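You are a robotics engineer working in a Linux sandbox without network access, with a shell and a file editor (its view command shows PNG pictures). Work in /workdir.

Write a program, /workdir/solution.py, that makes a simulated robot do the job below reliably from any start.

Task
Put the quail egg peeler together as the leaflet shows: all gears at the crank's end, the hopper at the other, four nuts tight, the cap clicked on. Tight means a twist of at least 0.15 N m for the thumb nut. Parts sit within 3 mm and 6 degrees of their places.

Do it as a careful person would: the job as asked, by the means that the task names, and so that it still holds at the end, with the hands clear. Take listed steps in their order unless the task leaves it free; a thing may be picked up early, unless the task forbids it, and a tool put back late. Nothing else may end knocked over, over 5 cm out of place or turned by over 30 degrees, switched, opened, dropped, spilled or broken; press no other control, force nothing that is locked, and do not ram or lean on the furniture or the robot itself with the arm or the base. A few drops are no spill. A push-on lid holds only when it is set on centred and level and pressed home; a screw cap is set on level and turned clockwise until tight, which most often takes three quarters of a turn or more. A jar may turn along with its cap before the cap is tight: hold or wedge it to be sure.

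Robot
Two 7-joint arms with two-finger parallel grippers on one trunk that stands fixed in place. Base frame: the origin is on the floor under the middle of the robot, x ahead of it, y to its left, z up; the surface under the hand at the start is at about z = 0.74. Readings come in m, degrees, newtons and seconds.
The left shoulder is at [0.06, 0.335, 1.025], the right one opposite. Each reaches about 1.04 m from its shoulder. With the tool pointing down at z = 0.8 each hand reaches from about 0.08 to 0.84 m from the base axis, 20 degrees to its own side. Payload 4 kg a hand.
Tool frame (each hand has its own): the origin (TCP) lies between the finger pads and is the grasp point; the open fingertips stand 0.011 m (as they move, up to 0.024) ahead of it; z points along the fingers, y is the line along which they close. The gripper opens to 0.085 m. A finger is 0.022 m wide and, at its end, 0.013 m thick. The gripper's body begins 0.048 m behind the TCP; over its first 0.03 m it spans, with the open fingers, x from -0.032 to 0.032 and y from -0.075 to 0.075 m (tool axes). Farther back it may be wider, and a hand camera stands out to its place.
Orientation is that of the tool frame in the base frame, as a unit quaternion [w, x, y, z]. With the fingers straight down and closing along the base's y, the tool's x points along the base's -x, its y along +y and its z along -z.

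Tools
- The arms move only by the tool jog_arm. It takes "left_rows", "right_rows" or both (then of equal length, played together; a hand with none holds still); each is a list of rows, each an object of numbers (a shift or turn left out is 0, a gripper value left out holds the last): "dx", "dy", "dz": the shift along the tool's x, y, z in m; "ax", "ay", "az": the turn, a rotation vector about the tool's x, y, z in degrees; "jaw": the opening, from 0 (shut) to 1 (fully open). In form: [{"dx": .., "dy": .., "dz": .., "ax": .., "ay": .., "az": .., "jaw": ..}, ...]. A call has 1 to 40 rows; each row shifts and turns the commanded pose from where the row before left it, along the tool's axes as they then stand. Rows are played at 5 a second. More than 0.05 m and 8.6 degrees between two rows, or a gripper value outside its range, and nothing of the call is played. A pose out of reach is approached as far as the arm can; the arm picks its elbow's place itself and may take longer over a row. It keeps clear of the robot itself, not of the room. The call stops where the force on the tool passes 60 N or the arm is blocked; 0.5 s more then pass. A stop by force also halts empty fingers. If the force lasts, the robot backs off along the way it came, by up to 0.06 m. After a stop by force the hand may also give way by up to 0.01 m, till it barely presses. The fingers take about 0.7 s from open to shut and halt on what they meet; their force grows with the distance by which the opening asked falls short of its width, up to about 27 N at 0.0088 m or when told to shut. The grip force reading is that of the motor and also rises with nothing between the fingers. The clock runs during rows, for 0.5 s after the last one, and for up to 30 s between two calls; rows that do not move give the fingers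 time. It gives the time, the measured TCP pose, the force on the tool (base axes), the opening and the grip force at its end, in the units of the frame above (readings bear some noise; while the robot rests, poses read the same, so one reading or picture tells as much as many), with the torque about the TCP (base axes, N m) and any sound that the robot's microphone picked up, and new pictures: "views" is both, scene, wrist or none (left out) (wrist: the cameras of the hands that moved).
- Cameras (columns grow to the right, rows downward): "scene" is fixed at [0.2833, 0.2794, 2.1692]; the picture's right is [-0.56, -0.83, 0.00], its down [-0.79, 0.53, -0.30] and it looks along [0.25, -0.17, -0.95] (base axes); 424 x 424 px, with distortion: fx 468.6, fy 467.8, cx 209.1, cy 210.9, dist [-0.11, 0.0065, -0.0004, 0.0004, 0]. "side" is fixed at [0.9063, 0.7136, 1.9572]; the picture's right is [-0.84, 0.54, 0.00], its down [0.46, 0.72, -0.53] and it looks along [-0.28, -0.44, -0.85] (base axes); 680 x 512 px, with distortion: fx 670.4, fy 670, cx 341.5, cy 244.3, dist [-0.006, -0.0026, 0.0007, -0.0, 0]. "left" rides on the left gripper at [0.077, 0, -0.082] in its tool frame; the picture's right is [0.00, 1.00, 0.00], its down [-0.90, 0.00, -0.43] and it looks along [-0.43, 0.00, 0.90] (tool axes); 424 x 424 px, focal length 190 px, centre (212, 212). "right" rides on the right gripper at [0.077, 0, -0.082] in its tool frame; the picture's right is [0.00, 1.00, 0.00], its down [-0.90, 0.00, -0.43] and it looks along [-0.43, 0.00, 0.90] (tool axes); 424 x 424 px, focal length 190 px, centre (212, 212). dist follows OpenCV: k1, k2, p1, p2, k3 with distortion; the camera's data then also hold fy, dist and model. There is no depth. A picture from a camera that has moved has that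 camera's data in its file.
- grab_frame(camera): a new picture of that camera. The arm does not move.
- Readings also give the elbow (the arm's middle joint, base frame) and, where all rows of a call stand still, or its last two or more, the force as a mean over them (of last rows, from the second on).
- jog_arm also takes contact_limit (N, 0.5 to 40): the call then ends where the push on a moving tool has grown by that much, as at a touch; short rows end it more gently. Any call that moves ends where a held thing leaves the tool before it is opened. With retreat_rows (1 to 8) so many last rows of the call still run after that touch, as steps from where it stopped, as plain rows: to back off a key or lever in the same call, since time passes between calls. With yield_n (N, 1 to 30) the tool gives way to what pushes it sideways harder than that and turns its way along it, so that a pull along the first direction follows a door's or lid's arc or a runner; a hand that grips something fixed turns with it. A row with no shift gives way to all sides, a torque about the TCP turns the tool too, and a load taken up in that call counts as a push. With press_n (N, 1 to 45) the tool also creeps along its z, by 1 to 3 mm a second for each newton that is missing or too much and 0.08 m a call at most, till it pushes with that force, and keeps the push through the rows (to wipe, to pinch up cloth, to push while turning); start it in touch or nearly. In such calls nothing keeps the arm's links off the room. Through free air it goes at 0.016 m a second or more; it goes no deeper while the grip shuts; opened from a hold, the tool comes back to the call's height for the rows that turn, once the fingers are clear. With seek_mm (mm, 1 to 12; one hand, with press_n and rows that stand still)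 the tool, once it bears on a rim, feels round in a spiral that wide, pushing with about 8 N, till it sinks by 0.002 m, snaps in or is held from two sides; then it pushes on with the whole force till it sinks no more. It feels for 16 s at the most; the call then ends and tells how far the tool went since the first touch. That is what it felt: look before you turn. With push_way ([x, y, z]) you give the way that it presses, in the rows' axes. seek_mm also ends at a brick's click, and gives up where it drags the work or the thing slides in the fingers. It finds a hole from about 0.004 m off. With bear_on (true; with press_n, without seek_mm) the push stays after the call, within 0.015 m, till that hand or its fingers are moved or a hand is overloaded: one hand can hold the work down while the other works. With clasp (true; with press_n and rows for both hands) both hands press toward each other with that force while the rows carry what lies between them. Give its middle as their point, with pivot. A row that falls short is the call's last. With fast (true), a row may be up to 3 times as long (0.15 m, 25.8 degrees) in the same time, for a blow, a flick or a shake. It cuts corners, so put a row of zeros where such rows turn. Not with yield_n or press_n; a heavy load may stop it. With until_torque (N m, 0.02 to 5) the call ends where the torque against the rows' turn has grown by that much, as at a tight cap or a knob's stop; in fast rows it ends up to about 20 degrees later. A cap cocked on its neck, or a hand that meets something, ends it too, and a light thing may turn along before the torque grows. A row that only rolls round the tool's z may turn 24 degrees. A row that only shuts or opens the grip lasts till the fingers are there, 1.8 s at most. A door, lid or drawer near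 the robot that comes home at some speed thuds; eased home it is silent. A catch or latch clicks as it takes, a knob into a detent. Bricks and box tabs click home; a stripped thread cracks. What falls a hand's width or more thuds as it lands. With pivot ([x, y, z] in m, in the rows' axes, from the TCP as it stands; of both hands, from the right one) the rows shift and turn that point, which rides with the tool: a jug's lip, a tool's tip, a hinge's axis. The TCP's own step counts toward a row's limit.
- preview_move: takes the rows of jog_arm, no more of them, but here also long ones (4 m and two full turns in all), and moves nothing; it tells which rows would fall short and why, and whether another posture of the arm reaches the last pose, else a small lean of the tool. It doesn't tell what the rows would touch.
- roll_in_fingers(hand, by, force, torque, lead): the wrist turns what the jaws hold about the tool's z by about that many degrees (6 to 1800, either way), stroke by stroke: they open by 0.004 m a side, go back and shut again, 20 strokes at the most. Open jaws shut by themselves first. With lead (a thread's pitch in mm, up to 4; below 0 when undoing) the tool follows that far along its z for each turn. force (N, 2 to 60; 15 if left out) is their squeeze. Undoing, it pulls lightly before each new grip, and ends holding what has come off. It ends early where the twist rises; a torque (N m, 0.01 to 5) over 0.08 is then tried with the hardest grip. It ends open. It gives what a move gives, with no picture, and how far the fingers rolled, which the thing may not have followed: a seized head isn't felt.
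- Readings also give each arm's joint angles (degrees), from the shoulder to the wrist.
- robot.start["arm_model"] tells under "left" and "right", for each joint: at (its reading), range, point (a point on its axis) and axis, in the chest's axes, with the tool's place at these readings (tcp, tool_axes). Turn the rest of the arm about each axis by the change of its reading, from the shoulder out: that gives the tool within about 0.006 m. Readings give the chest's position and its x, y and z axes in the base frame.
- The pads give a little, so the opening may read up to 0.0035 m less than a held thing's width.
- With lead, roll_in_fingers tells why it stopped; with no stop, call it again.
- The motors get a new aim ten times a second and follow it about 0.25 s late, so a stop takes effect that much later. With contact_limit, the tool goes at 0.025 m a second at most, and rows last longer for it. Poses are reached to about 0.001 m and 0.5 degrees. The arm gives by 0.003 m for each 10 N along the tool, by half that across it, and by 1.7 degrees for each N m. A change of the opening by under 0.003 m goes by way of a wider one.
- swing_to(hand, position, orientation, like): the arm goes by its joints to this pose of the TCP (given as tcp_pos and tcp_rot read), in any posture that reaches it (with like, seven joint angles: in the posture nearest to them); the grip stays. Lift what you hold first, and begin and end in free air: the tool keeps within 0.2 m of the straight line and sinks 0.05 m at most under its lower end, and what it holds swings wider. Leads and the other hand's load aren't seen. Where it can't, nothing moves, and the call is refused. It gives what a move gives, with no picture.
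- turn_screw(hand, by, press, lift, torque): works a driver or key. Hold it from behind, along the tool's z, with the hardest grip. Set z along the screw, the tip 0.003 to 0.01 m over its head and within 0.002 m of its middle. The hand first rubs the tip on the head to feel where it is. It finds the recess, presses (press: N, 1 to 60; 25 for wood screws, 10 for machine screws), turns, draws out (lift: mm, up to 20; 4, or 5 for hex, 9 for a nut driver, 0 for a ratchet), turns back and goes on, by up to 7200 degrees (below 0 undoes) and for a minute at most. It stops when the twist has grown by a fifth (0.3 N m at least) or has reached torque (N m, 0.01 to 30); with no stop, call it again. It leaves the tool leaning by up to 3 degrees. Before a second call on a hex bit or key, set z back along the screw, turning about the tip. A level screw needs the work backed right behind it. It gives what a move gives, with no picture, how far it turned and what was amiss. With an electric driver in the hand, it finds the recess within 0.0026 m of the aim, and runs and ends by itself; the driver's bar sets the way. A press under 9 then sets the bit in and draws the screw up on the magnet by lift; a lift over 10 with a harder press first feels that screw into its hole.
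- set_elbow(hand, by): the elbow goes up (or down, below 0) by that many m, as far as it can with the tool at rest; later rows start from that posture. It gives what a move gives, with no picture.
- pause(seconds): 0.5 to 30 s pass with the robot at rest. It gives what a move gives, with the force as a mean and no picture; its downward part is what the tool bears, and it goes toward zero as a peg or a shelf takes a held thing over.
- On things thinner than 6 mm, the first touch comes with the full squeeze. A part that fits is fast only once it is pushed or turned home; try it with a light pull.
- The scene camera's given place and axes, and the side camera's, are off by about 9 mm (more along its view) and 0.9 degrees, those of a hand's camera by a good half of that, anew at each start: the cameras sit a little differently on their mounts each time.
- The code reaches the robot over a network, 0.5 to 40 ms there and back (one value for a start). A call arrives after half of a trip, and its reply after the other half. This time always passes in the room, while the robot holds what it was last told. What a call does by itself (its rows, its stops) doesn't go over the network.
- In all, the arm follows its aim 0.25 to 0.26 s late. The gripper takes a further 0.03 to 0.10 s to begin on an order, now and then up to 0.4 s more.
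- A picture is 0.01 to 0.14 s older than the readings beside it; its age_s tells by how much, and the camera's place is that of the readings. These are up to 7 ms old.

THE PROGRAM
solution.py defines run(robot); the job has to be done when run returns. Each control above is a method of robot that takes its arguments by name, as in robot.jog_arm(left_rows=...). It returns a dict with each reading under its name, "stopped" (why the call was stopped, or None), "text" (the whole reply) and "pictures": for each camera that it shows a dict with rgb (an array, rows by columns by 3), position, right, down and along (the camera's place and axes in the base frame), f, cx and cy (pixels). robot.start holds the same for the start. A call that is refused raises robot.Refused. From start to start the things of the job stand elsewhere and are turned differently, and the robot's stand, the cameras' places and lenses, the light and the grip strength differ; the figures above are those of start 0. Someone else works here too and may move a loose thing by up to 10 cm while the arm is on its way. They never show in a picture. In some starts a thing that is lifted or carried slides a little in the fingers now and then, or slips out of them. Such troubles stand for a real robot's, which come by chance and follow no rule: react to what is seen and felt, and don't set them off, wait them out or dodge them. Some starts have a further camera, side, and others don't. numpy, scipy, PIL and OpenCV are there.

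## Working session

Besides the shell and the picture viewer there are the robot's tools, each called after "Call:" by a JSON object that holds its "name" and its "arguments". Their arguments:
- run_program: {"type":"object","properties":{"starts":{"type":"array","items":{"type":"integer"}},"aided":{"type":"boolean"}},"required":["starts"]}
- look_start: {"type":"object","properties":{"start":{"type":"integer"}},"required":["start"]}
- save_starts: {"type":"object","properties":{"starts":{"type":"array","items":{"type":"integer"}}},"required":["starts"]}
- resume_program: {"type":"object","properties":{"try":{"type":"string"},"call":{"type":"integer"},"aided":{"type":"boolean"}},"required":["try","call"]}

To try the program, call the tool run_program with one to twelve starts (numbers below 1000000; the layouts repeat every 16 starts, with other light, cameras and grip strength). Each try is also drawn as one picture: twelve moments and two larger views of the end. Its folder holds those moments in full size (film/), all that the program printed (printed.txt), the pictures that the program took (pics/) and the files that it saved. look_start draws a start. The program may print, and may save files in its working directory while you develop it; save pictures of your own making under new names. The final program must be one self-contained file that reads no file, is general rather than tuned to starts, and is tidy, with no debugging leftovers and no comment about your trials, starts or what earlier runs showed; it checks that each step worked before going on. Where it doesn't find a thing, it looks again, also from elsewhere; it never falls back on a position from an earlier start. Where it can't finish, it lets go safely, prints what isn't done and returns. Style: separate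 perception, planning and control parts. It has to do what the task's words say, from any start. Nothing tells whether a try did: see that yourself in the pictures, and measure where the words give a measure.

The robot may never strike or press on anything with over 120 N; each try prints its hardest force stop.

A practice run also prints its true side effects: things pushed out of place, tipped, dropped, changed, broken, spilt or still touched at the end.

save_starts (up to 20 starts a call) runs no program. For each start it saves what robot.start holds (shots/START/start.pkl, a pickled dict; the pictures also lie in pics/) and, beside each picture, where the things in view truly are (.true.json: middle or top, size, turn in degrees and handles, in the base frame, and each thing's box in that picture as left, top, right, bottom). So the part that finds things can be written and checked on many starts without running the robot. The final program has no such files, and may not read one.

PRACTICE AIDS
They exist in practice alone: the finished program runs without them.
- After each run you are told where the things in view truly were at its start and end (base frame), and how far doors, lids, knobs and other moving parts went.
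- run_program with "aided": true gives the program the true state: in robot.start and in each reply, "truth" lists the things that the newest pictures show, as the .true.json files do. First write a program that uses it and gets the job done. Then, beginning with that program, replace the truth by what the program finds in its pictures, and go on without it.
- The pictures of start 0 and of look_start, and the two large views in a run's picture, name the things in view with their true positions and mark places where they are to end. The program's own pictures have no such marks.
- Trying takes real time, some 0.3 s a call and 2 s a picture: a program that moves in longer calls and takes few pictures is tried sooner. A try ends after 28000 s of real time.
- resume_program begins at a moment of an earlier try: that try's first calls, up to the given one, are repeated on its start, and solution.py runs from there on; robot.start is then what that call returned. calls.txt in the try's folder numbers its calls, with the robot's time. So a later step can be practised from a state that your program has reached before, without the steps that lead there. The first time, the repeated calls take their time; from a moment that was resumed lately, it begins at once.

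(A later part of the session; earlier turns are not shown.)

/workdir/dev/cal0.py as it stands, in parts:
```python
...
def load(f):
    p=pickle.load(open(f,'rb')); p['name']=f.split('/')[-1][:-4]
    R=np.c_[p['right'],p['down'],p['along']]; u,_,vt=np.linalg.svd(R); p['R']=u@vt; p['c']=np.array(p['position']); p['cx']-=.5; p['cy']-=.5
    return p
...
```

View /workdir/v/a.png

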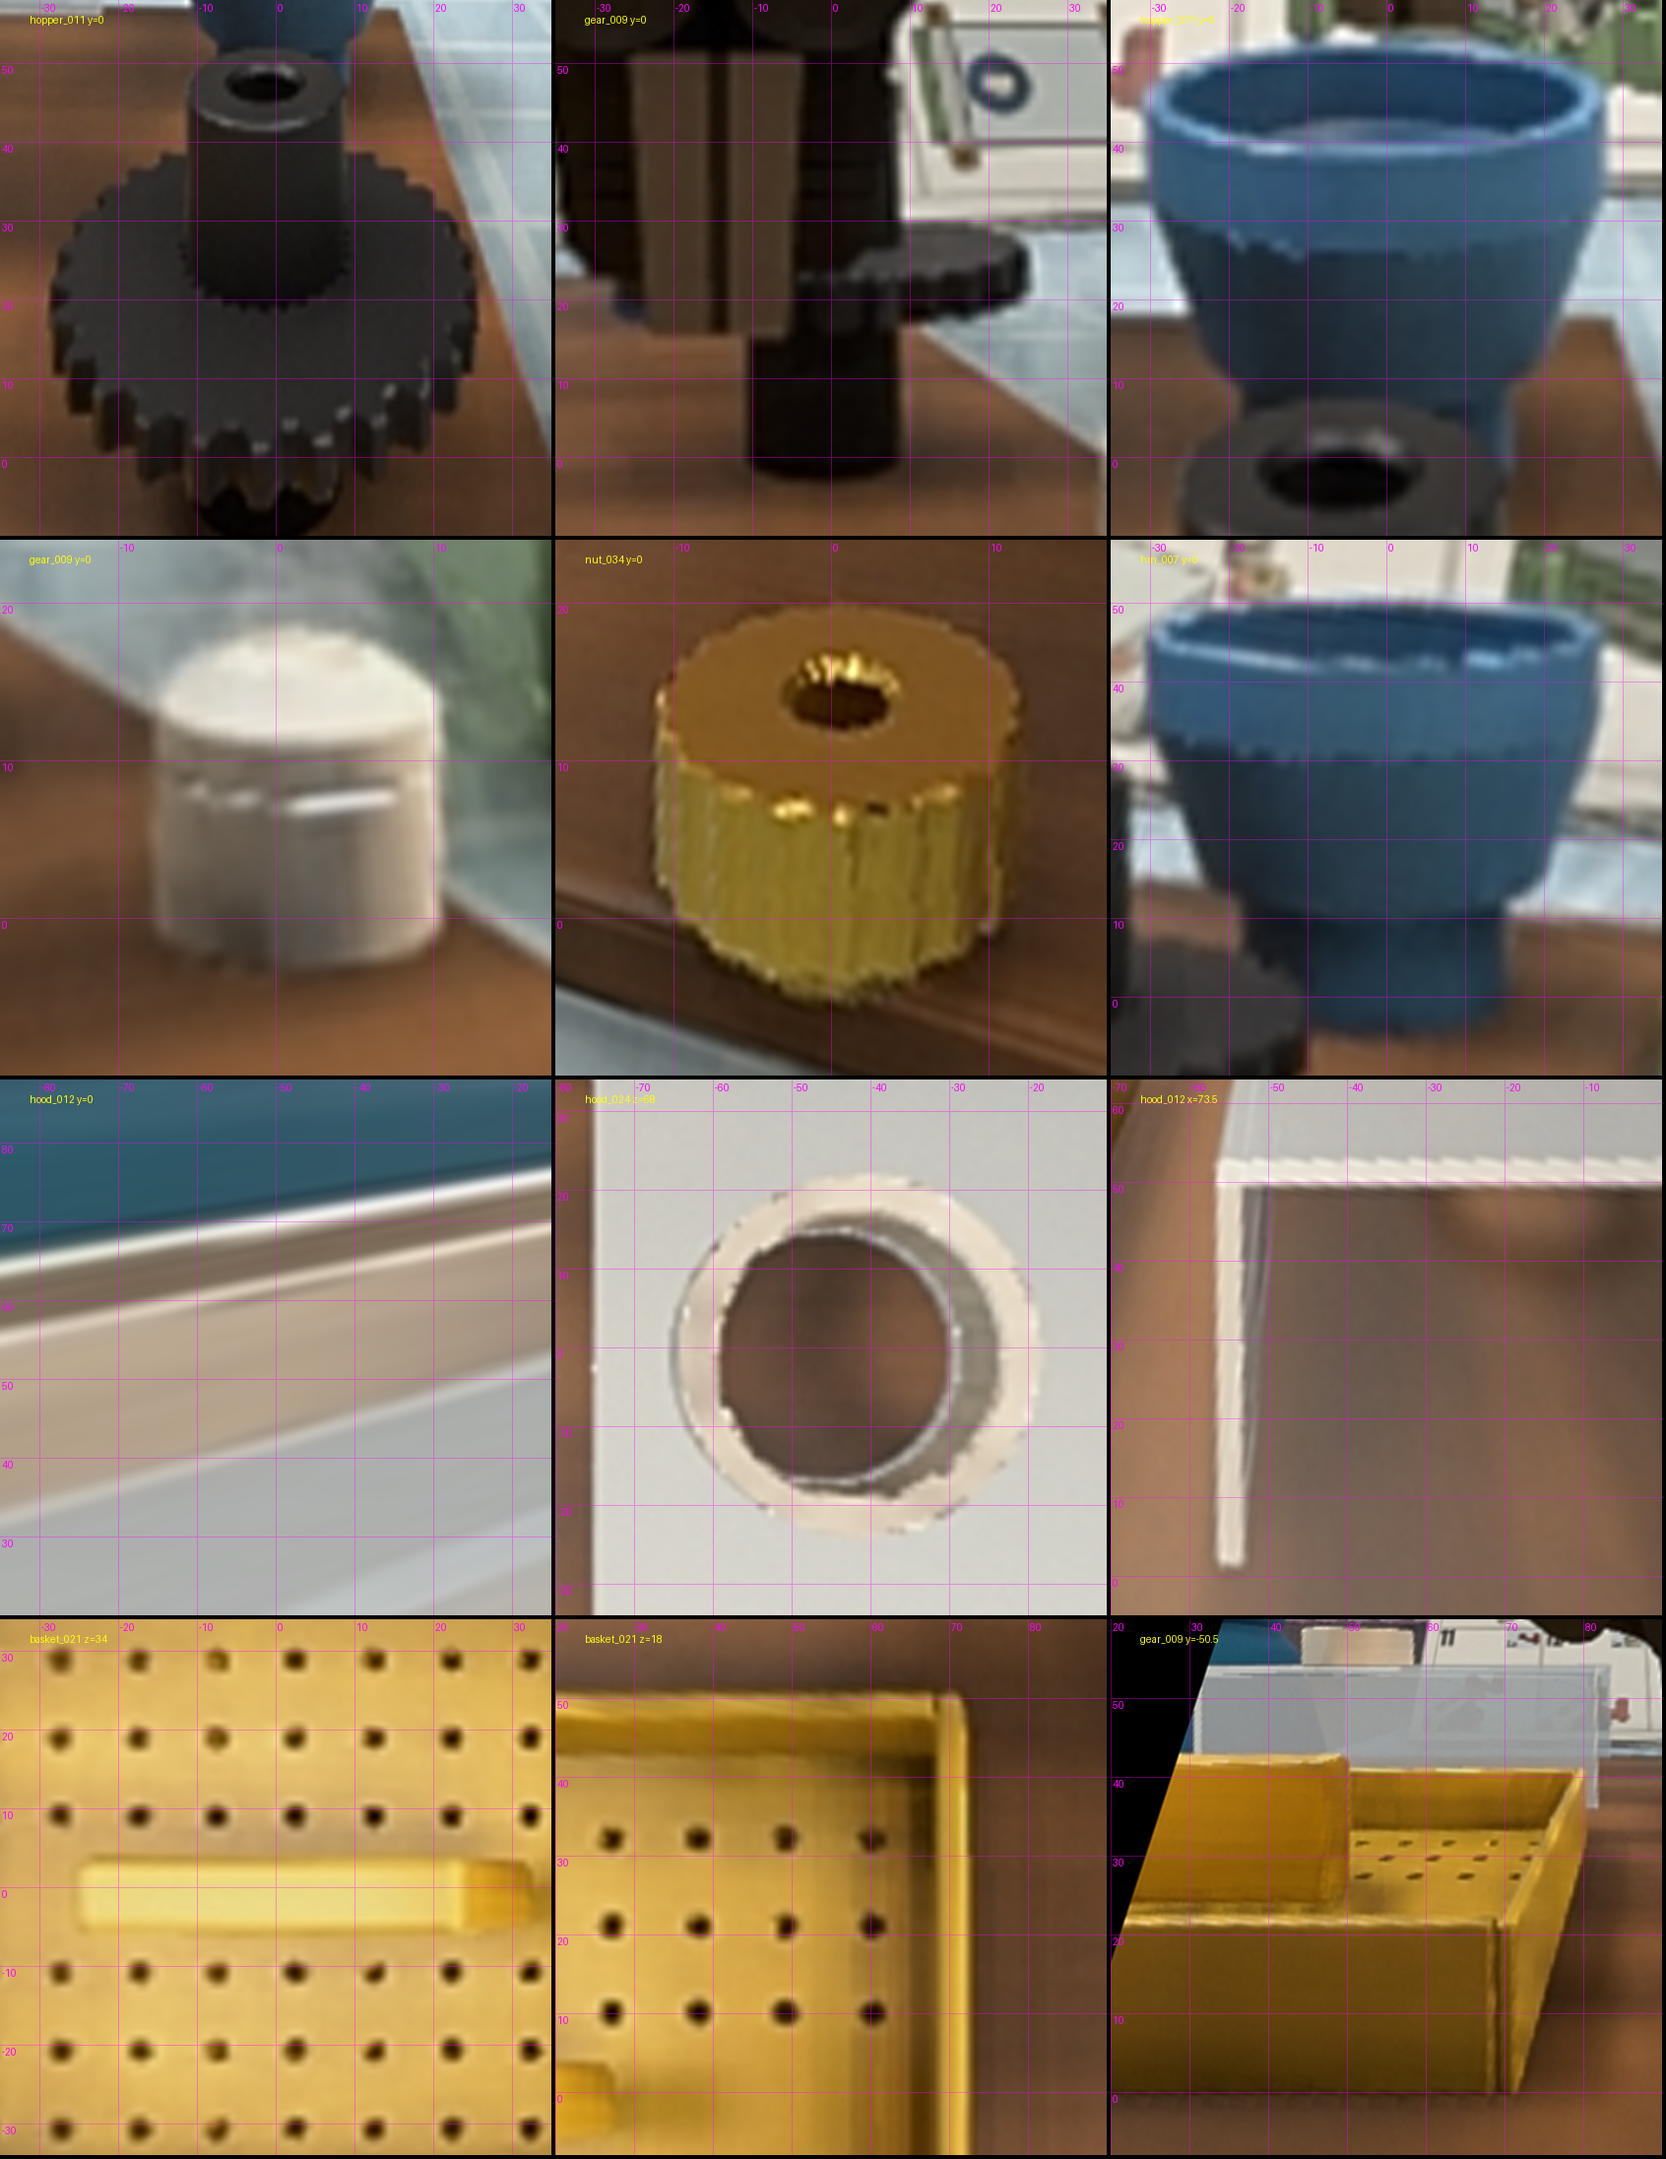

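View /workdir/v/b.png

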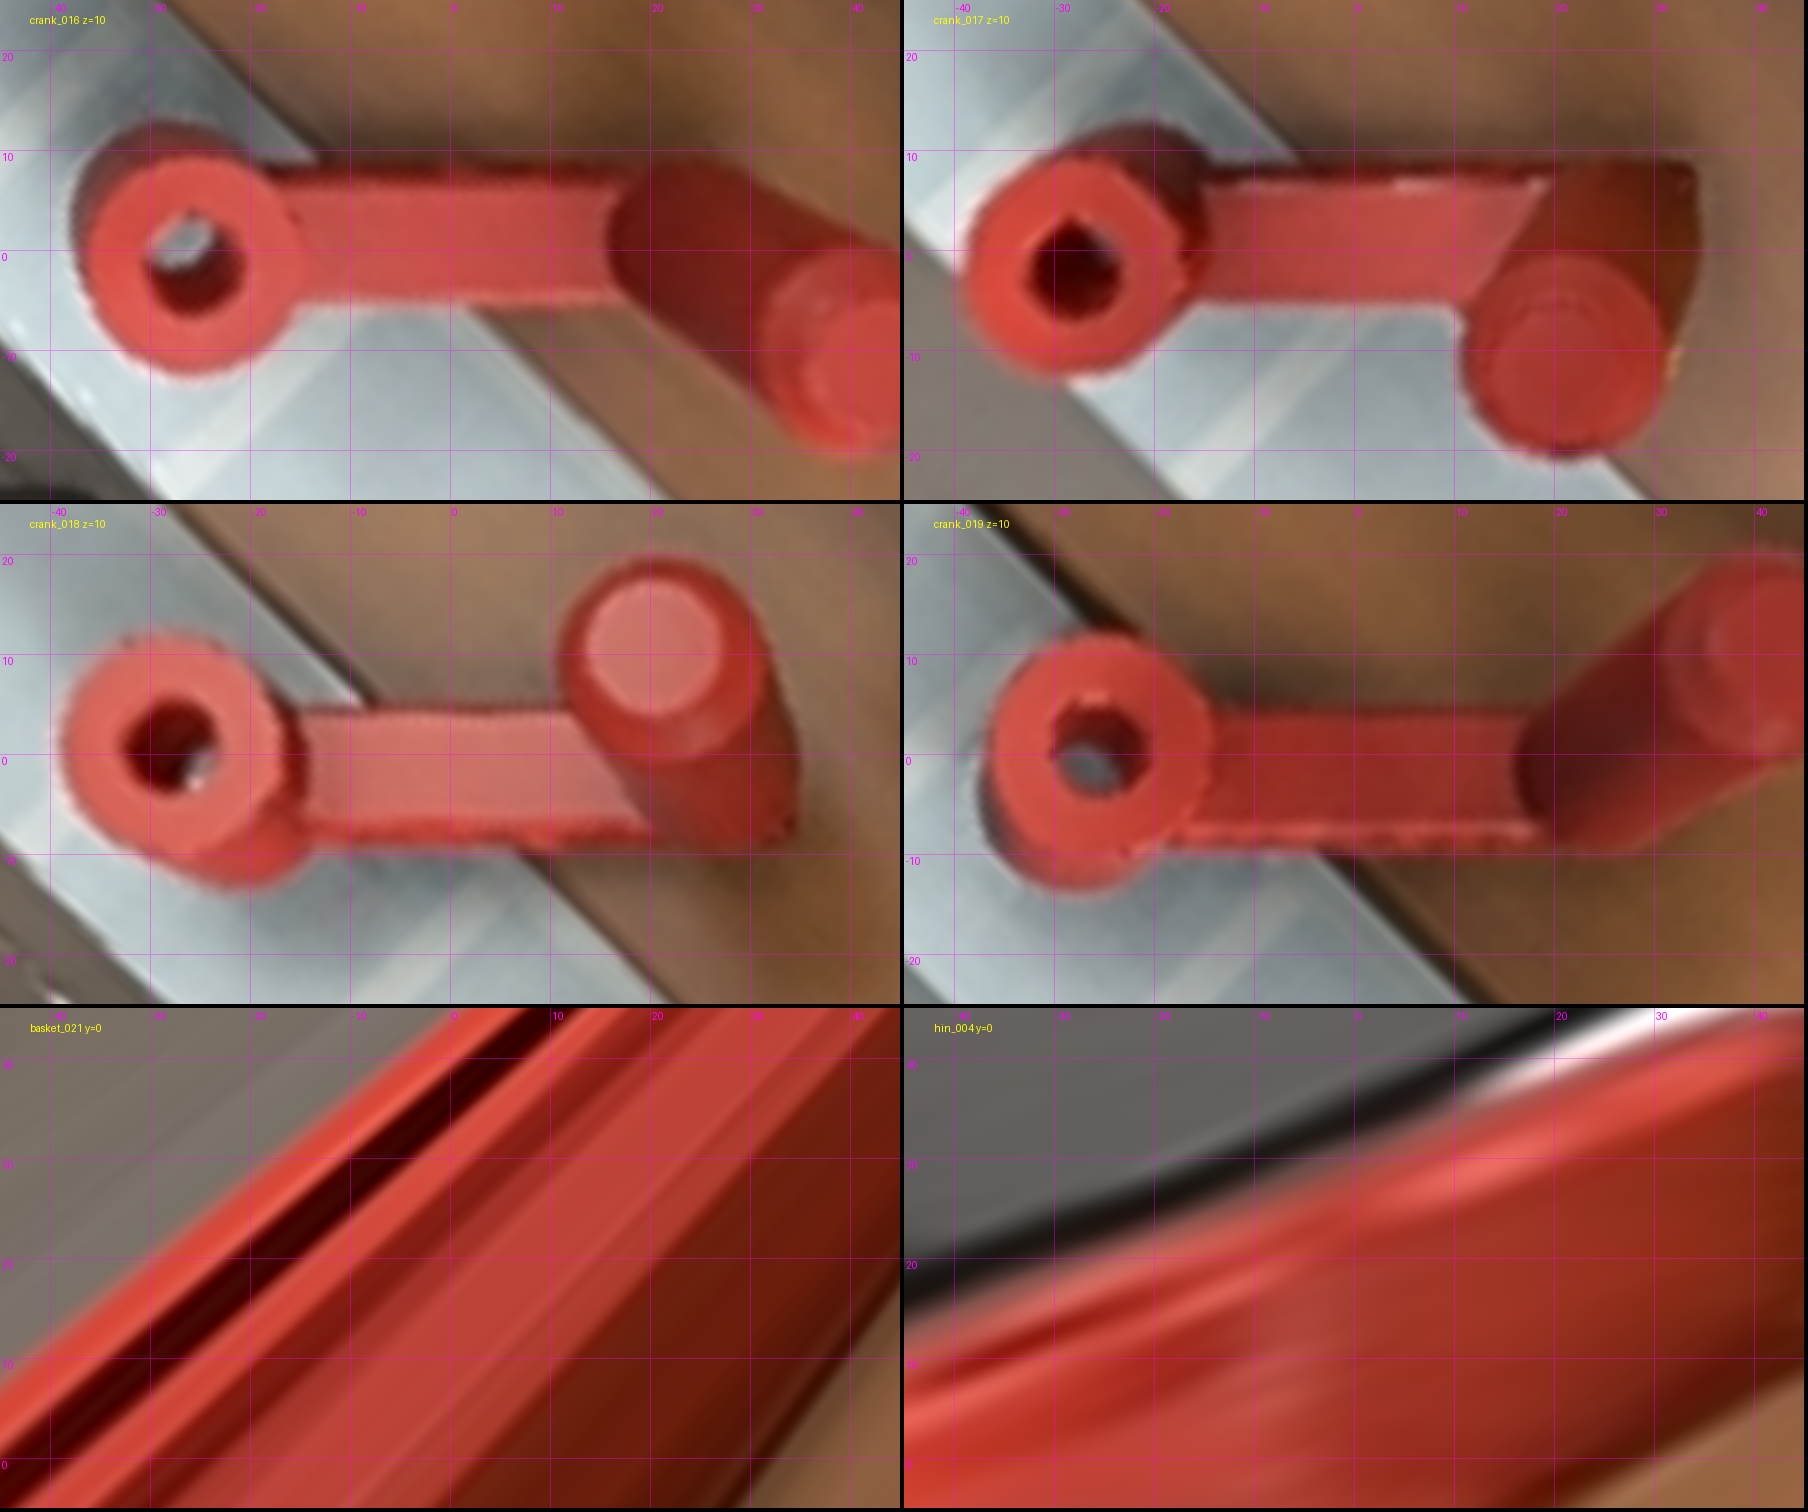

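```bash
mkdir -p /workdir/src && cd /workdir && cat > src/a_geometry.py <<'EOF'
"""Puts the quail egg peeler together in the order of its leaflet.

The file has five parts: geometry (poses and the shapes of the parts),
perception (fitting those shapes to the hand cameras' pictures), planning
(grips, reach and free room), control (moving the arms) and the job itself.
Lengths are in metres and angles in degrees; only the shapes are drawn in mm.
"""
import itertools
import math

import cv2
import numpy as np
from scipy.spatial.transform import Rotation

# =============================================================================
# Geometry
# =============================================================================

MM = 0.001
X, Y, Z = np.eye(3)


def unit(v):
    v = np.asarray(v, float)
    return v / np.maximum(np.linalg.norm(v, axis=-1, keepdims=True), 1e-12)


def turn(axis, degrees):
    """The rotation matrix about an axis."""
    return cv2.Rodrigues(unit(axis) * math.radians(degrees))[0]


def rotvec(rot):
    """The rotation vector of a matrix, in degrees."""
    return Rotation.from_matrix(rot).as_rotvec(degrees=True)


def angle(a, b):
    return math.degrees(math.acos(np.clip(unit(a) @ unit(b), -1, 1)))


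def align(a, b):
    """The least rotation that takes the direction a to b."""
    axis = np.cross(a, b)
    if np.linalg.norm(axis) < 1e-9:
        axis = np.cross(a, X if abs(unit(a)[0]) < 0.9 else Y)
    return turn(axis, angle(a, b))


def heading(v):
    return math.degrees(math.atan2(v[1], v[0]))


def wrap(degrees):
    return (degrees + 180) % 360 - 180


class Pose:
    """A rigid transform."""

    def __init__(self, pos=(0, 0, 0), rot=None):
        self.pos = np.array(pos, float)
        self.rot = np.eye(3) if rot is None else np.array(rot, float)

    def __matmul__(self, other):
        return Pose(self.pos + self.rot @ other.pos, self.rot @ other.rot)

    def __call__(self, points):
        return np.asarray(points) @ self.rot.T + self.pos

    def inv(self):
        return Pose(-self.rot.T @ self.pos, self.rot.T)

    def shifted(self, by):
        return Pose(self.pos + by, self.rot)

    def turned(self, rot, about=None):
        about = self.pos if about is None else about
        return Pose(about + rot @ (self.pos - about), rot @ self.rot)

    def toward(self, other, share):
        step = cv2.Rodrigues(np.radians(rotvec(self.rot.T @ other.rot)) * share)[0]
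        return Pose(self.pos + (other.pos - self.pos) * share, self.rot @ step)

    def gap(self, other):
        """Distance and angle to another pose."""
        return (float(np.linalg.norm(other.pos - self.pos)),
                float(np.linalg.norm(rotvec(self.rot.T @ other.rot))))


def at(x=0.0, y=0.0, z=0.0, yaw=0.0):
    """A level pose, given in mm."""
    return Pose(np.array([x, y, z]) * MM, turn(Z, yaw))


class Shape:
    """A union of convex solids, with sample points on its edges and its skin."""

    def __init__(self):
        self.hulls, self.corners, self.hull_colour = [], [], []
        self.edges, self.limbs, self.skin = [], [], []

    def _solid(self, normals, points, corners, colour):
        normals = unit(normals)
        self.hulls.append(np.c_[normals, -(normals * points).sum(1) * MM])
        self.corners.append(np.array(corners) * MM)
        self.hull_colour.append(colour)

    def _edge(self, point, tangent, n1, n2, bevel, colour):
        self.edges.append([*(point * MM), *tangent, *n1, *n2, bevel * MM, len(self.hulls) - 1, colour])

    def _line(self, a, b, n1, n2, bevel, colour):
        length = np.linalg.norm(b - a)
        count = round(length / (4 if length < 60 else 6))
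        for t in (np.arange(count) + 0.5) / max(count, 1):
            self._edge(a + (b - a) * t, (b - a) / length, n1, n2, bevel, colour)

    def _face(self, corners, normal, colour):
        a, u, v = corners[0], corners[1] - corners[0], corners[-1] - corners[0]
        sides = np.linalg.norm(u), np.linalg.norm(v)
        if min(sides) >= 5:
            nu, nv = (max(1, round(s / max(7, math.sqrt(sides[0] * sides[1]) / 7))) for s in sides)
            for i, j in itertools.product(range(nu), range(nv)):
                self.skin.append([*((a + u * (i + 0.5) / nu + v * (j + 0.5) / nv) * MM), *normal, colour])

    def prism(self, outline, low, high, colour, axes=(X, Y, Z), bevel=0.4, marked=True):
        """A convex, anticlockwise outline in the first two axes, drawn out along the third."""
        u, v, w = axes
        ring = np.array([a * u + b * v for a, b in outline])
        after = np.roll(ring, -1, 0)
        sides = unit(np.cross(after - ring, np.cross(u, v)))
        self._solid(np.r_[sides, [w, -w]], np.r_[ring, [w * high, w * low]],
                    np.r_[ring + w * low, ring + w * high], colour)
        if not marked:
            return
        for a, b, side, before in zip(ring, after, sides, np.roll(sides, 1, 0)):
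            self._line(a + w * high, b + w * high, side, w, bevel, colour)
            self._line(a + w * low, b + w * low, side, -w, bevel, colour)
            self._line(a + w * low, a + w * high, side, before, bevel, colour)
            self._face([a + w * low, b + w * low, a + w * high], side, colour)
        inner = np.array([[f([p[k] for p in outline]) for k in (0, 1)] for f in (min, max)])
        (a0, b0), (a1, b1) = inner
        for level, normal in ((high, w), (low, -w)):
            self._face([a * u + b * v + w * level for a, b in ((a0, b0), (a1, b0), (a0, b1))], normal, colour)

    def box(self, xs, ys, zs, colour, **style):
        (x0, x1), (y0, y1) = sorted(xs), sorted(ys)
        self.prism([(x0, y0), (x1, y0), (x1, y1), (x0, y1)], min(zs), max(zs), colour, **style)

    def _circle(self, centre, axis, radius, n1, n2, bevel, colour):
        """A round edge; its two normals are given as (outward, along the axis)."""
        for out in self._spokes(axis, int(np.clip(radius * 2.4, 12, 40))):
            self._edge(centre + out * radius, np.cross(axis, out), out * n1[0] + axis * n1[1],
                       out * n2[0] + axis * n2[1], bevel, colour)

    @staticmethod
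    def _spokes(axis, count):
        u = unit(np.cross(axis, Y))
        t = np.arange(count)[:, None] * 2 * math.pi / count
        return np.cos(t) * u + np.sin(t) * np.cross(axis, u)

    def round(self, radii, span, colour, centre=(0, 0, 0), axis=Z, bore=0.0, rims=(True, True), bevel=0.4):
        """A cylinder or a cone, with one or two radii, over a span of its axis."""
        (r0, r1), (h0, h1), centre = np.broadcast_to(radii, 2), span, np.array(centre, float)
        slope = (r1 - r0) / (h1 - h0)
        side, spokes = unit([1, -slope]), self._spokes(axis, 12)
        low, high = centre + axis * h0, centre + axis * h1
        self._solid(np.r_[spokes * side[0] + axis * side[1], [axis, -axis]],
                    np.r_[low + spokes * r0 * 0.96, [high, low]],
                    np.r_[low + spokes * r0, high + spokes * r1], colour)
        for end, radius, way, shown in ((low, r0, -1, rims[0]), (high, r1, 1, rims[1])):
            if shown:
                self._circle(end, axis, radius, side, (0, way), bevel, colour)
                if bore:
                    self._circle(end, axis, bore, (0, way), (0, way), 0, colour)
                if radius - bore > 3.5:
                    self.skin += [[*((end + s * (radius + bore) / 2) * MM), *(axis * way), colour] for s in spokes]
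        count = max(2, round((h1 - h0) / 4))
        for k in range(count):
            t = (k + 0.5) / count
            mid, radius = low + (high - low) * t, r0 + (r1 - r0) * t
            self.limbs.append([*(mid * MM), *axis, radius * MM, slope, len(self.hulls) - 1, colour])
            if radius > 5 and k % 2 == count // 2 % 2:
                self.skin += [[*((mid + s * radius) * MM), *(s * side[0] + axis * side[1]), colour] for s in spokes]

    def hole(self, centre, axis, radius, colour):
        self._circle(np.array(centre, float), axis, radius, (0, 1), (0, 1), 0, colour)

    def finish(self):
        """Freezes the shape and drops the samples that lie where two solids join."""
        self.planes = np.concatenate(self.hulls).astype(np.float32)
        self.firsts = np.cumsum([0] + [len(h) for h in self.hulls[:-1]])
        self.points = np.concatenate(self.corners)
        self.middle = (self.points.min(0) + self.points.max(0)) / 2
        self.radius = float(np.linalg.norm(self.points - self.middle, axis=1).max())
        self.edges = np.array(self.edges).reshape(-1, 15)
        self.limbs = np.array(self.limbs).reshape(-1, 10)
        self.skin = np.array(self.skin).reshape(-1, 7)
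        if len(self.edges):
            p, n1, n2 = self.edges[:, :3], self.edges[:, 6:9], self.edges[:, 9:12]
            joined = np.zeros(len(p), bool)
            for probe in (n1 - n2, n2 - n1, n1 + n2):
                inside = self.depths(p + unit(probe) * 0.4 * MM) < 0
                inside[np.arange(len(p)), self.edges[:, 13].astype(int)] = False
                joined |= (inside & (np.array(self.hull_colour) == self.edges[:, 14:15])).any(1)
            self.edges = self.edges[~joined]
            self.skin = self.skin[self.depths(self.skin[:, :3] + self.skin[:, 3:6] * MM).min(1) > 0]
        return self

    def depths(self, points):
        """How far each point lies outside each solid (below 0: inside)."""
        heights = points.astype(np.float32) @ self.planes[:, :3].T + self.planes[:, 3]
        return np.maximum.reduceat(heights, self.firsts, axis=1)

    def blocks(self, points, eye):
        """Which of the sight lines from the points to the eye pass through the shape."""
        rays = eye - points
        share = np.clip(((self.middle - points) * rays).sum(1) / (rays * rays).sum(1), 0, 1)
        near = np.linalg.norm(points + rays * share[:, None] - self.middle, axis=1) < self.radius
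        hidden = np.zeros(len(points), bool)
        if near.any():
            height = points[near].astype(np.float32) @ self.planes[:, :3].T + self.planes[:, 3]
            rise = rays[near].astype(np.float32) @ self.planes[:, :3].T
            cross = -height / np.where(np.abs(rise) < 1e-9, 1e-9, rise)
            enter = np.maximum.reduceat(np.where(rise < -1e-9, cross, 0), self.firsts, axis=1)
            leave = np.minimum.reduceat(np.where(rise < -1e-9, 1, cross), self.firsts, axis=1)
            hidden[near] = (np.maximum(enter, 0) < np.minimum(leave, 1)).any(1)
        return hidden

    def outline(self, eye):
        """The edge samples that face an eye: points, tangents, outward ways, whether each is
        a silhouette, and the solids and colours they belong to."""
        e, m = self.edges, self.limbs
        p, t, n1, n2 = e[:, :3], e[:, 3:6], e[:, 6:9], e[:, 9:12]
        sight = unit(eye - p)
        f1, f2 = (n1 * sight).sum(1), (n2 * sight).sum(1)
        rim = np.minimum(f1, f2) < 0.03
        mid, across = unit(n1 + n2), unit(np.cross(t, sight))
        out = np.where(rim[:, None], across * np.sign((across * mid).sum(1))[:, None], mid)
        p = p + (out - mid / (mid * n1).sum(1)[:, None]) * e[:, 12:13]
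        keep = (np.maximum(f1, f2) > 0.03) & (np.abs((t * sight).sum(1)) < 0.97)
        found = [(p[keep], t[keep], out[keep], rim[keep], e[keep, 13:15])]
        centre, axis, radius, slope = m[:, :3], m[:, 3:6], m[:, 6:7], m[:, 7:8]
        along = ((eye - centre) * axis).sum(1, keepdims=True)
        flat = eye - centre - along * axis
        cos = (radius + slope * along) / np.maximum(np.linalg.norm(flat, axis=1, keepdims=True), 1e-9)
        keep = np.abs(cos[:, 0]) < 0.85
        for way in (-1, 1):
            out = unit(flat) * cos + np.cross(axis, unit(flat)) * way * np.sqrt(np.clip(1 - cos ** 2, 0, 1))
            found.append(((centre + out * radius)[keep], unit(axis + slope * out)[keep], out[keep],
                          np.ones(keep.sum(), bool), m[keep, 8:10]))
        return [np.concatenate(column) for column in zip(*found)]

EOF
cat > src/b_shapes.py <<'EOF'

GREEN, YELLOW, WHITE, ORANGE, STEEL, BRASS, CLEAR, BLUE, BLACK, RED, WOOD = range(11)
SIGNS = (-1, 1)
STUD_X, STUD_Y, STUD_TOP = 85.5, 68.0, 97.5
POST_X, POST_TOP, POST_FOOT = 125.0, 131.0, 60.0
FLOOR, RIM = 12.0, 48.0


def housing_shape():
    s = Shape()
    s.box((-109, 109), (-56, 56), (8, FLOOR), GREEN)
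    for sx in SIGNS:
        s.box((-109, 109), (53 * sx, 56 * sx), (FLOOR, RIM), GREEN)
        s.box((106 * sx, 109 * sx), (-53, 53), (FLOOR, RIM), GREEN)
        s.box((-68, 68), (57.5 * sx, 61 * sx), (42, 56), GREEN)
        for sy in SIGNS:
            for rib in (76, 95):
                s.box(((rib - 1.7) * sx, (rib + 1.7) * sx), (47 * sy, 53 * sy), (FLOOR, RIM), GREEN)
            s.box((75 * sx, 96 * sx), (57 * sy, 78 * sy), (3, RIM), GREEN, bevel=2)
            s.round(12.5, (0, 3), BLACK, (STUD_X * sx, STUD_Y * sy, 0))
            s.round(2.9, (RIM, STUD_TOP), STEEL, (STUD_X * sx, STUD_Y * sy, 0), rims=(False, True), bevel=0.8)
    s.box((109, 141), (-16, 16), (8, POST_FOOT), GREEN, bevel=2)
    s.round(4, (POST_FOOT, POST_TOP), STEEL, (POST_X, 0, 0), rims=(False, True), bevel=1)
    return s.finish()


def basket_shape():
    s = Shape()
    s.box((-73, 73), (-50.5, 50.5), (0, 3), YELLOW)
    for way in SIGNS:
        s.box((-73, 73), (48 * way, 50.5 * way), (3, 22), YELLOW)
        s.box((70.5 * way, 73 * way), (-48, 48), (3, 22), YELLOW)
    s.box((-25, 25), (-4, 4), (3, 34), YELLOW, bevel=1)
    return s.finish()


def plate_shape():
    s = Shape()
    s.box((-51.5, 51.5), (-6, 6), (0, 45), WHITE)
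    s.box((-23.5, 23.5), (-6, 6), (45, 53.5), WHITE)
    for a, b, foot in ((-51.5, -30.5, 45), (-23.5, -3.5, 53.5), (3.5, 23.5, 53.5), (30.5, 51.5, 45)):
        s.prism([(a, foot), (b, foot), (b, 63), (b - 3, 66), (a + 3, 66), (a, 63)], -6, 6, WHITE, axes=(X, Z, Y))
    return s.finish()


def shaft_shape(colour, radius):
    s = Shape()
    s.round(radius, (-75.5, 75.5), colour, axis=X, bevel=1)
    s.round(3, (-96, -75.5), STEEL, axis=X, rims=(True, False))
    s.round(3, (75.5, 94), STEEL, axis=X, rims=(False, False))
    s.round(13.5, (94, 102), BLACK, axis=X)
    return s.finish()


def bar_shape():
    s = Shape()
    s.prism([(-74, -9), (74, -9), (78, -5), (78, 5), (74, 9), (-74, 9), (-78, 5), (-78, -5)], 0, 8, STEEL)
    for way in SIGNS:
        s.hole((STUD_Y * way, 0, 8), Z, 4, STEEL)
        s.hole((STUD_Y * way, 0, 0), -Z, 4, STEEL)
    return s.finish()


def nut_shape():
    s = Shape()
    s.round(11.6, (0, 14), BRASS, bore=3.5)
    return s.finish()


def hood_shape():
    s = Shape()
    s.box((-73.5, 73.5), (-56, 56), (50, 53), CLEAR)
    for way in SIGNS:
        s.box((-73.5, 73.5), (53 * way, 56 * way), (0, 50), CLEAR)
    s.round(22.5, (53, 68), WHITE, (-41, 0, 0), bore=18)
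    return s.finish()


def hopper_shape():
    s = Shape()
    s.round(16.5, (0, 14), BLUE, rims=(True, False))
    s.round((21, 29), (14, 37), BLUE, rims=(True, False))
    s.round(29, (37, 47), BLUE, bore=26, rims=(False, True))
    return s.finish()


def gear_shape():
    s = Shape()
    s.round(10, (0, 20), BLACK, bore=4.7, rims=(True, False))
    s.round(25.5, (20, 25), BLACK, bore=0)
    s.round(10, (25, 48), BLACK, bore=4.7, rims=(False, True))
    return s.finish()


def crank_shape():
    s = Shape()
    s.round(10.5, (0, 14), RED, bore=4.8)
    s.box((8, 58), (-6, 6), (0, 6), RED)
    s.round(8.5, (6, 38), RED, (52, 0, 0), bevel=3)
    return s.finish()


def cap_shape():
    s = Shape()
    s.round(9, (0, 13), WHITE)
    s.round((9, 5.5), (13, 16), WHITE, rims=(False, True))
    return s.finish()


def finger_tip(width):
    """How far the fingertips stand ahead of the TCP at an opening."""
    return math.sqrt(0.0575 ** 2 - (width / 2 - 0.0057) ** 2) - 0.033


def gripper_shape(width, margin=0.0):
    """The gripper in its tool frame, grown by a margin in mm."""
    s, half, tip, m = Shape(), width / 2 / MM, finger_tip(width) / MM, margin

    def link(a, b, radius, reach):
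        ring = [(np.array(end) + (radius + m) * np.array([math.cos(t), math.sin(t)]))
                for end in (a, b) for t in np.arange(8) * math.pi / 4]
        s.prism(cv2.convexHull(np.float32(ring))[:, 0].astype(float), -reach - m, reach + m, BLACK,
                axes=(Y, Z, X), marked=False)

    for way in SIGNS:
        s.box((-11 - m, 11 + m), (half * way, (half + 7 + m) * way), (tip - 38, tip + m), BLACK, marked=False)
        s.box((-8 - m, 8 + m), (half * way, (half + 13 + m) * way), (tip - 45, tip - 1 + m), BLACK, marked=False)
        inner, outer = ((half + 7.5) * way, tip - 44.5), ((half + 25.5) * way, tip - 51)
        link(inner, outer, 6.5, 13.5)
        link(inner, (13.2 * way, -77.5), 6, 19.5)
        link(outer, ((55 + half / 6) * way, -63.5 - half * 0.56), 6.5, 13.5)
    s.box((-32 - m, 32 + m), (-42 - m, 42 + m), (-140, -63 + m), BLACK, marked=False)
    return s.finish()


SHAPES = {'housing': housing_shape(), 'basket': basket_shape(), 'plate': plate_shape(),
          'roller': shaft_shape(ORANGE, 10), 'worm': shaft_shape(WHITE, 10.5), 'bar': bar_shape(),
          'nut': nut_shape(), 'hood': hood_shape(), 'hopper': hopper_shape(), 'gear': gear_shape(),
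          'crank': crank_shape(), 'cap': cap_shape()}

EOF
cat > src/c_vision.py <<'EOF'

# =============================================================================
# Perception
# =============================================================================

class Body:
    """A thing of a known kind; its pose counts from the room, a hand or another body."""

    def __init__(self, kind, pose, parent=None):
        self.kind, self.shape, self.pose, self.parent = kind, SHAPES[kind], pose, parent

    def place(self, tools=None):
        """The pose in the base frame, given the poses of the hands."""
        return self.frame(tools) @ self.pose

    def frame(self, tools=None):
        if self.parent is None:
            return Pose()
        return tools[self.parent] if isinstance(self.parent, str) else self.parent.place(tools)


class View:
    """A hand camera's picture, with the state of both hands when it was taken."""

    def __init__(self, picture, hand, tools, widths, mounts):
        self.hand, self.tools, self.mounts = hand, dict(tools), mounts
        self.image = cv2.GaussianBlur(picture['rgb'].astype(np.float32), (0, 0), 0.6)
        u, _, vt = np.linalg.svd(np.c_[picture['right'], picture['down'], picture['along']])
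        self.given = Pose(picture['position'], u @ vt)
        self.focal, self.centre = picture['f'], np.array([picture['cx'], picture['cy']]) - 0.5
        self.size = np.array(self.image.shape[1::-1])
        self.grippers = [(gripper_shape(widths[h], 1.0), tools[h]) for h in tools]

    @property
    def camera(self):
        return self.given @ self.mounts[self.hand]

    def project(self, points):
        """Pixels and depths of points of the base frame."""
        camera = self.camera
        local = (points - camera.pos) @ camera.rot
        depth = np.maximum(local[..., 2], 1e-3)
        return local[..., :2] / depth[..., None] * self.focal + self.centre, depth

    def rays(self, pixels):
        flat = (np.asarray(pixels, float) - self.centre) / self.focal
        return unit(np.concatenate([flat, np.ones(flat.shape[:-1] + (1,))], -1) @ self.camera.rot.T)

    def sees(self, points, bodies, margin=3):
        """Which points lie in the picture with neither a body nor a gripper before them."""
        pixels, depth = self.project(points)
        seen = (depth > 0.02) & (pixels > margin).all(1) & (pixels < self.size - 1 - margin).all(1)
        eye = self.camera.pos
        for shape, pose in self.grippers + [(b.shape, b.place(self.tools)) for b in bodies]:
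            back = pose.inv()
            seen[seen] = ~shape.blocks(back(points[seen]), back(eye))
        return seen

    def read(self, layer, pixels):
        """The values of a picture-sized layer at pixels given as rows by columns by 2."""
        return cv2.remap(layer, pixels.astype(np.float32), None, cv2.INTER_LINEAR, borderMode=cv2.BORDER_REPLICATE)


class Trace:
    """The edge samples of one body that one view shows, and the picture's edges near them."""

    def __init__(self, view, body, others):
        self.view, self.body = view, body
        pose = body.place(view.tools)
        points, tangents, out, rim, owner = body.shape.outline(pose.inv()(view.camera.pos))
        seen = view.sees(pose(points + out * 1.3 * MM), [body] + [b for b in others if b is not body])
        self.points, self.tangents, self.out = points[seen], tangents[seen], out[seen]
        self.rim, self.solid, self.colour = rim[seen], owner[seen, 0].astype(int), owner[seen, 1].astype(int)

    def __len__(self):
        return len(self.points)

    def lay(self):
        """The samples' pixels, and their normals in the picture, pointing off the body."""
        pose = self.body.place(self.view.tools)
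        pixels, ahead, aside = (self.view.project(pose(self.points + step * 1e-4))[0]
                                for step in (0, self.tangents, self.out))
        normals = unit((ahead - pixels)[:, ::-1] * [1, -1])
        return pixels, normals * np.where(((aside - pixels) * normals).sum(1) < 0, -1, 1)[:, None]

    def search(self, reach):
        """Finds the three best colour steps across each sample, up to reach pixels away."""
        self.pixels, self.normals = self.lay()
        steps = np.arange(-reach - 1, reach + 1.01, 0.5)
        line = self.pixels[:, None] + self.normals[:, None] * steps[:, None]
        along = (self.normals[:, ::-1] * [1, -1])[:, None]
        profile = sum(self.view.read(self.view.image, line + along * k) for k in (-1, 0, 1)) / 3
        slope = np.linalg.norm(profile[:, 2:] - profile[:, :-2], axis=2)
        before, here, after = slope[:, :-2], slope[:, 1:-1], slope[:, 2:]
        strength = np.where((here > before) & (here >= after) & (here > 4), here, 0)
        offset = steps[2:-2] + 0.25 * (after - before) / np.maximum(2 * here - before - after, 1e-6)
        best = np.argsort(-strength, axis=1)[:, :3]
        self.offsets = np.take_along_axis(offset, best, 1)
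        strength = np.take_along_axis(strength, best, 1)
        self.strengths = np.minimum(strength / 20, 1) * np.sqrt(strength / np.maximum(strength[:, :1], 1e-6))

    def errors(self, scale):
        """Each sample's distance to its likeliest edge, its weight, and its place as the camera has it."""
        camera = self.view.camera
        local = (self.body.place(self.view.tools)(self.points) - camera.pos) @ camera.rot
        pixels = local[:, :2] / local[:, 2:] * self.view.focal + self.view.centre
        misses = self.offsets - ((pixels - self.pixels) * self.normals).sum(1)[:, None]
        weights = self.strengths / (1 + (misses / scale) ** 2) ** 2
        rows, best = np.arange(len(self)), weights.argmax(1)
        return misses[rows, best], weights[rows, best] * np.where(self.rim, 1, 0.5), local


def fit(views, bodies, slack, others=(), reaches=(5, 3, 2), mount_slack=None):
    """Moves the bodies till their edges lie on those of the pictures.

    slack gives, for each body, how far it may shift (mm) and turn (degrees) about the axes of
    its frame. With mount_slack the cameras' places on their mounts are fitted as well.
    """
    hands = sorted({v.hand for v in views}) if mount_slack else []
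    mounts = views[0].mounts
    scales = np.repeat([MM, math.radians(1)], 3)
    prior = np.concatenate([1 / (np.array(s) * scales) ** 2 for s in list(slack) + [mount_slack] * len(hands)])
    gone = np.zeros(len(prior))
    scene = list(bodies) + [b for b in others if b not in bodies]
    for reach in reaches:
        traces = [(k, Trace(v, b, scene)) for k, b in enumerate(bodies) for v in views]
        traces = [(k, t) for k, t in traces if len(t)]
        for _, trace in traces:
            trace.search(reach)
        for scale in np.array([1, 0.7, 0.5, 0.4, 0.35]) * reach:
            normal, pull = np.diag(prior), -prior * gone
            for k, trace in traces:
                view, body = trace.view, trace.body
                miss, weight, local = trace.errors(scale)
                rate = np.c_[trace.normals, -(trace.normals * local[:, :2]).sum(1) / local[:, 2]]
                rate *= view.focal / local[:, 2:]
                shift = rate @ view.camera.rot.T @ body.frame(view.tools).rot
                lever = (trace.points - body.shape.middle) @ body.pose.rot.T
                rows, columns = np.c_[shift, np.cross(lever, shift)], np.arange(6) + 6 * k
                if hands:
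                    rows = np.c_[rows, -rate, -np.cross(local, rate)]
                    columns = np.r_[columns, np.arange(6) + 6 * (len(bodies) + hands.index(view.hand))]
                normal[np.ix_(columns, columns)] += rows.T @ (rows * weight[:, None])
                pull[columns] += rows.T @ (weight * miss)
            step = np.linalg.solve(normal, pull)
            gone += step
            step = step.reshape(-1, 6)
            for body, move in zip(bodies, step):
                spin = cv2.Rodrigues(move[3:])[0]
                body.pose = body.pose.turned(spin, body.pose(body.shape.middle)).shifted(move[:3])
            for hand, move in zip(hands, step[len(bodies):]):
                mounts[hand] = mounts[hand] @ Pose(move[:3], cv2.Rodrigues(move[3:])[0])


def support(views, body, others=()):
    """The share of the body's visible outline that lies on edges, and the number of samples."""
    hits = count = 0
    for view in views:
        trace = Trace(view, body, others)
        if len(trace):
            trace.search(2)
            weight = np.where(trace.rim, 1, 0.4)
            hits += (weight * (trace.strengths * 2).clip(0, 1).__mul__(np.exp(-(trace.offsets / 1.0) ** 2 / 2)).max(1)).sum()
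            count += weight.sum()
    return hits / max(count, 1), count

EOF
cat > dev/lib.py <<'EOF'
import glob, pickle, sys, os, time
from PIL import Image, ImageDraw
for f in sorted(glob.glob('/workdir/src/[a-z]_*.py')):
    exec(compile(open(f).read(), f, 'exec'), globals())
def quat(q): return Rotation.from_quat([q[1], q[2], q[3], q[0]]).as_matrix()
CAM_IN_TOOL = Pose([0.077, 0, -0.082], Rotation.from_matrix(np.array([[0, 1, 0], [-0.9025, 0, -0.4306], [-0.4306, 0, 0.9025]]).T).as_matrix())
def oldview(name, mounts):
    run, n = name.split('/'); p = pickle.load(open(glob.glob(f'/workdir/runs/{run}_*/{n}.pkl')[0], 'rb'))
    k = int(n.split('_')[1]); hand = 'left' if (k < 32 if run == '004' else k < 14) else 'right'
    r = p['reply']
    if hand + '_tcp_pos' in r:
        tools = {hand: Pose(r[hand + '_tcp_pos'], quat(r[hand + '_tcp_rot']))}; w = {hand: max(r[hand + '_width'], 0)}
    else:
        u, _, vt = np.linalg.svd(np.c_[p['right'], p['down'], p['along']])
        tools = {hand: Pose(p['position'], u @ vt) @ CAM_IN_TOOL.inv()}; w = {hand: .085}
    v = View(p, hand, tools, w, mounts); v.name = name; v.rgb = p['rgb']; return v
def draw(view, bodies, others=(), s=4, crop=True, pad=15, edges=True):
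    rgb = getattr(view, 'rgb', None)
    if rgb is None: rgb = view.image.clip(0, 255).astype(np.uint8)
    pts = []
    for b in bodies:
        t = Trace(view, b, list(bodies) + list(others))
        if not len(t): continue
        t.search(2); m, w, _ = t.errors(1.0)
        pts += [(p, n, mm, ww, r) for p, n, mm, ww, r in zip(t.pixels, t.normals, m, w, t.rim)]
    x0 = y0 = 0; x1 = y1 = 424
    if crop is True and pts:
        P = np.array([p[0] for p in pts]); x0, y0 = np.maximum(P.min(0) - pad, 0).astype(int); x1, y1 = np.minimum(P.max(0) + pad, 424).astype(int)
    elif isinstance(crop, tuple): x0, y0, x1, y1 = crop
    if s > 20: s = s / max(x1 - x0, y1 - y0)
    im = Image.fromarray(rgb[y0:y1, x0:x1]).resize((int((x1 - x0) * s), int((y1 - y0) * s)), Image.BICUBIC); d = ImageDraw.Draw(im)
    for p, n, m, w, r in pts if edges else []:
        q = (p - [x0, y0] + .5) * s; t = np.array([n[1], -n[0]]) * max(2, s * .6)
        d.line([tuple(q - t), tuple(q + t)], fill=((255, 0, 255) if r else (0, 90, 255)) if w > .15 else (255, 0, 0))
    d.text((3, 3), getattr(view, 'name', ''), fill=(255, 255, 0))
    return im
def sheet(ims, cols, out='/workdir/v/a.png'):
    rows = [ims[i:i + cols] for i in range(0, len(ims), cols)]
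    W = Image.new('RGB', (max(sum(i.width + 3 for i in r) for r in rows), sum(max(i.height for i in r) + 3 for r in rows))); y = 0
    for r in rows:
        x = 0
        for m in r: W.paste(m, (x, y)); x += m.width + 3
        y += max(i.height for i in r) + 3
    W.save(out)
def show(p): return f"{np.round(p.pos*1000,2).tolist()} yaw {heading(p.rot[:,0]):.2f} tilt {np.round(rotvec(align(Z,p.rot[:,2]))[:2],2).tolist()}"
def faces(views, body, others=()):
    """per solid and face: how far the pictures say that it lies farther out (mm)"""
    keys = {}; rows = []
    sh = body.shape
    for v in views:
        t = Trace(v, body, others)
        if not len(t): continue
        t.search(2.5); m, w, local = t.errors(1.0)
        rate = np.c_[t.normals, -(t.normals * local[:, :2]).sum(1) / local[:, 2]] * v.focal / local[:, 2:]
        g = rate @ v.camera.rot.T @ body.place(v.tools).rot * MM
        for i in range(len(t)):
            k = t.solid[i]; C = sh.corners[k]; lo, hi = C.min(0), C.max(0); mid = (lo + hi) / 2; p = t.points[i]; e = []
            if len(C) == 24:
                a = sh.hulls[k][-2, :3]; ai = int(np.abs(a).argmax()); d = p - mid; d[ai] = 0
                e.append(((k, 'r', round(np.linalg.norm(d) / MM / 2) * 2 if np.linalg.norm(d) < .75 * (hi - lo)[ai - 1] / 2 else 'out'), g[i] @ unit(d)))
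                if abs(t.tangents[i] @ a) < .5: s = p[ai] > mid[ai]; e.append(((k, 'xyz'[ai], round((hi if s else lo)[ai] / MM, 1)), g[i, ai]))
            else:
                for ai in range(3):
                    if abs(t.tangents[i, ai]) < .1: s = p[ai] > mid[ai]; e.append(((k, 'xyz'[ai], round((hi if s else lo)[ai] / MM, 1)), g[i, ai]))
            rows.append((e, m[i], w[i]))
            for kk, _ in e: keys.setdefault(kk, len(keys))
    A = np.zeros((len(rows), len(keys)))
    for i, (e, m, w) in enumerate(rows):
        for kk, c in e: A[i, keys[kk]] = c
    b = np.array([r[1] for r in rows]); w = np.array([r[2] for r in rows])
    N = A.T @ (A * w[:, None]) + np.eye(len(keys)) * .1; x = np.linalg.solve(N, A.T @ (w * b)); sd = np.sqrt(np.diag(np.linalg.inv(N)))
    out = {}
    for kk, j in keys.items():
        if sd[j] < .5: out.setdefault(kk[0], []).append(f"{kk[1]}{kk[2]}:{x[j]:+.2f}")
    for k in sorted(out): print('  ', k, ' '.join(sorted(out[k])))
def names(run, pat): return [f"{run}/{os.path.basename(f)[:-4]}" for f in sorted(glob.glob(f'/workdir/runs/{run}_*/{pat}.pkl'))]
EOF
cat > dev/t2.py <<'EOF'
exec(open('/workdir/dev/lib.py').read())
C=pickle.load(open('/workdir/dev/cal_start0.pkl','rb'))
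mounts={h:Pose(x[:3],cv2.Rodrigues(x[3:])[0]) for h,x in C.items()}
VL=[oldview(n,mounts) for n in names('004','hous*')+names('005','hin*')+['005/gear_009','005/cap_013','005/hopper_011']]
VR=[oldview(n,mounts) for n in names('005','hous*')]
H=Body('housing',at(628.4,60.5,740,-112.29))
print(len(H.shape.edges),len(H.shape.limbs),len(H.shape.skin))
t=time.time();fit(VL,[H],[(5,5,.01,.01,.01,3)]);print(time.time()-t,show(H.pose),support(VL,H))
faces(VL,H)
sheet([draw(VL[k],[H],s=960) for k in (1,11,13,17)],2)
EOF
python3 dev/t2.py
```

```text
1483 74 1208
1.6966519355773926 [628.3, 60.51, 739.99] yaw -112.46 tilt [-0.0, 0.0] (np.float64(0.7518415979796137), np.float64(11420.200000000003))
   0 x-109.0:-0.14 y-56.0:-0.33 y56.0:+0.03 z8.0:+0.27
   1 x-109.0:-0.27 x109.0:+0.21 y-53.0:+0.67 y-56.0:+0.10 z48.0:+0.03
   2 x-106.0:+0.13 x-109.0:-0.20 z48.0:+0.19
   3 x-68.0:-0.16 x68.0:+0.03 y-57.5:+0.11 y-61.0:+0.21 z56.0:-0.62
   4 x-74.3:+0.08 x-77.7:-0.34 y-47.0:+0.28 z48.0:-0.06
   5 x-93.3:-0.02 x-96.7:+0.74 y-47.0:+0.37 z48.0:-0.18
   6 x-75.0:+0.13 x-96.0:+0.14 y-57.0:+0.12 y-78.0:+0.09 z3.0:-0.00 z48.0:-0.06
   7 rout:-0.02 z0.0:-0.17
   8 rout:-0.08 z97.5:+0.07
   9 x-74.3:+0.14 x-77.7:-0.26 y47.0:-0.27 z48.0:-0.09
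   10 x-93.3:+0.19 x-96.7:+0.41 y47.0:-0.26 z48.0:-0.13
   11 x-75.0:+0.26 x-96.0:+0.23 y57.0:+0.03 y78.0:-0.16 z48.0:-0.23
   12 rout:+0.04
   13 rout:-0.03 z97.5:-0.30
   14 x-109.0:-0.41 x109.0:+0.38 y53.0:-0.21 y56.0:-0.22 z48.0:+0.08
   15 x106.0:+0.25 x109.0:+0.63 z48.0:-0.10
   16 x-68.0:-0.54 x68.0:+0.13 y57.5:+0.12 y61.0:-0.19 z56.0:-0.30
   17 x74.3:+0.09 x77.7:+0.54 y-47.0:+0.39
   18 x93.3:-0.09 x96.7:-0.70 y-47.0:+0.62
   19 x75.0:-0.22 x96.0:+0.03 y-57.0:-0.12 y-78.0:+0.13 z3.0:+0.43 z48.0:-0.13
   20 rout:+0.16 z0.0:-0.46
   21 rout:-0.07 z97.5:+0.13
   22 x74.3:+0.25 x77.7:+0.08 y47.0:-0.05 z48.0:+0.20
   23 x93.3:-0.13 x96.7:-0.37 y47.0:-0.30
   24 x75.0:-0.15 x96.0:+0.00 y57.0:-0.14 y78.0:-0.16 z48.0:-0.28
   25 rout:+0.11
   26 rout:-0.05 z97.5:-0.12
   27 x109.0:+0.38 x141.0:-0.44 y-16.0:-0.25 y16.0:+0.54 z60.0:-0.21
   28 rout:-0.05 z131.0:-0.05
```

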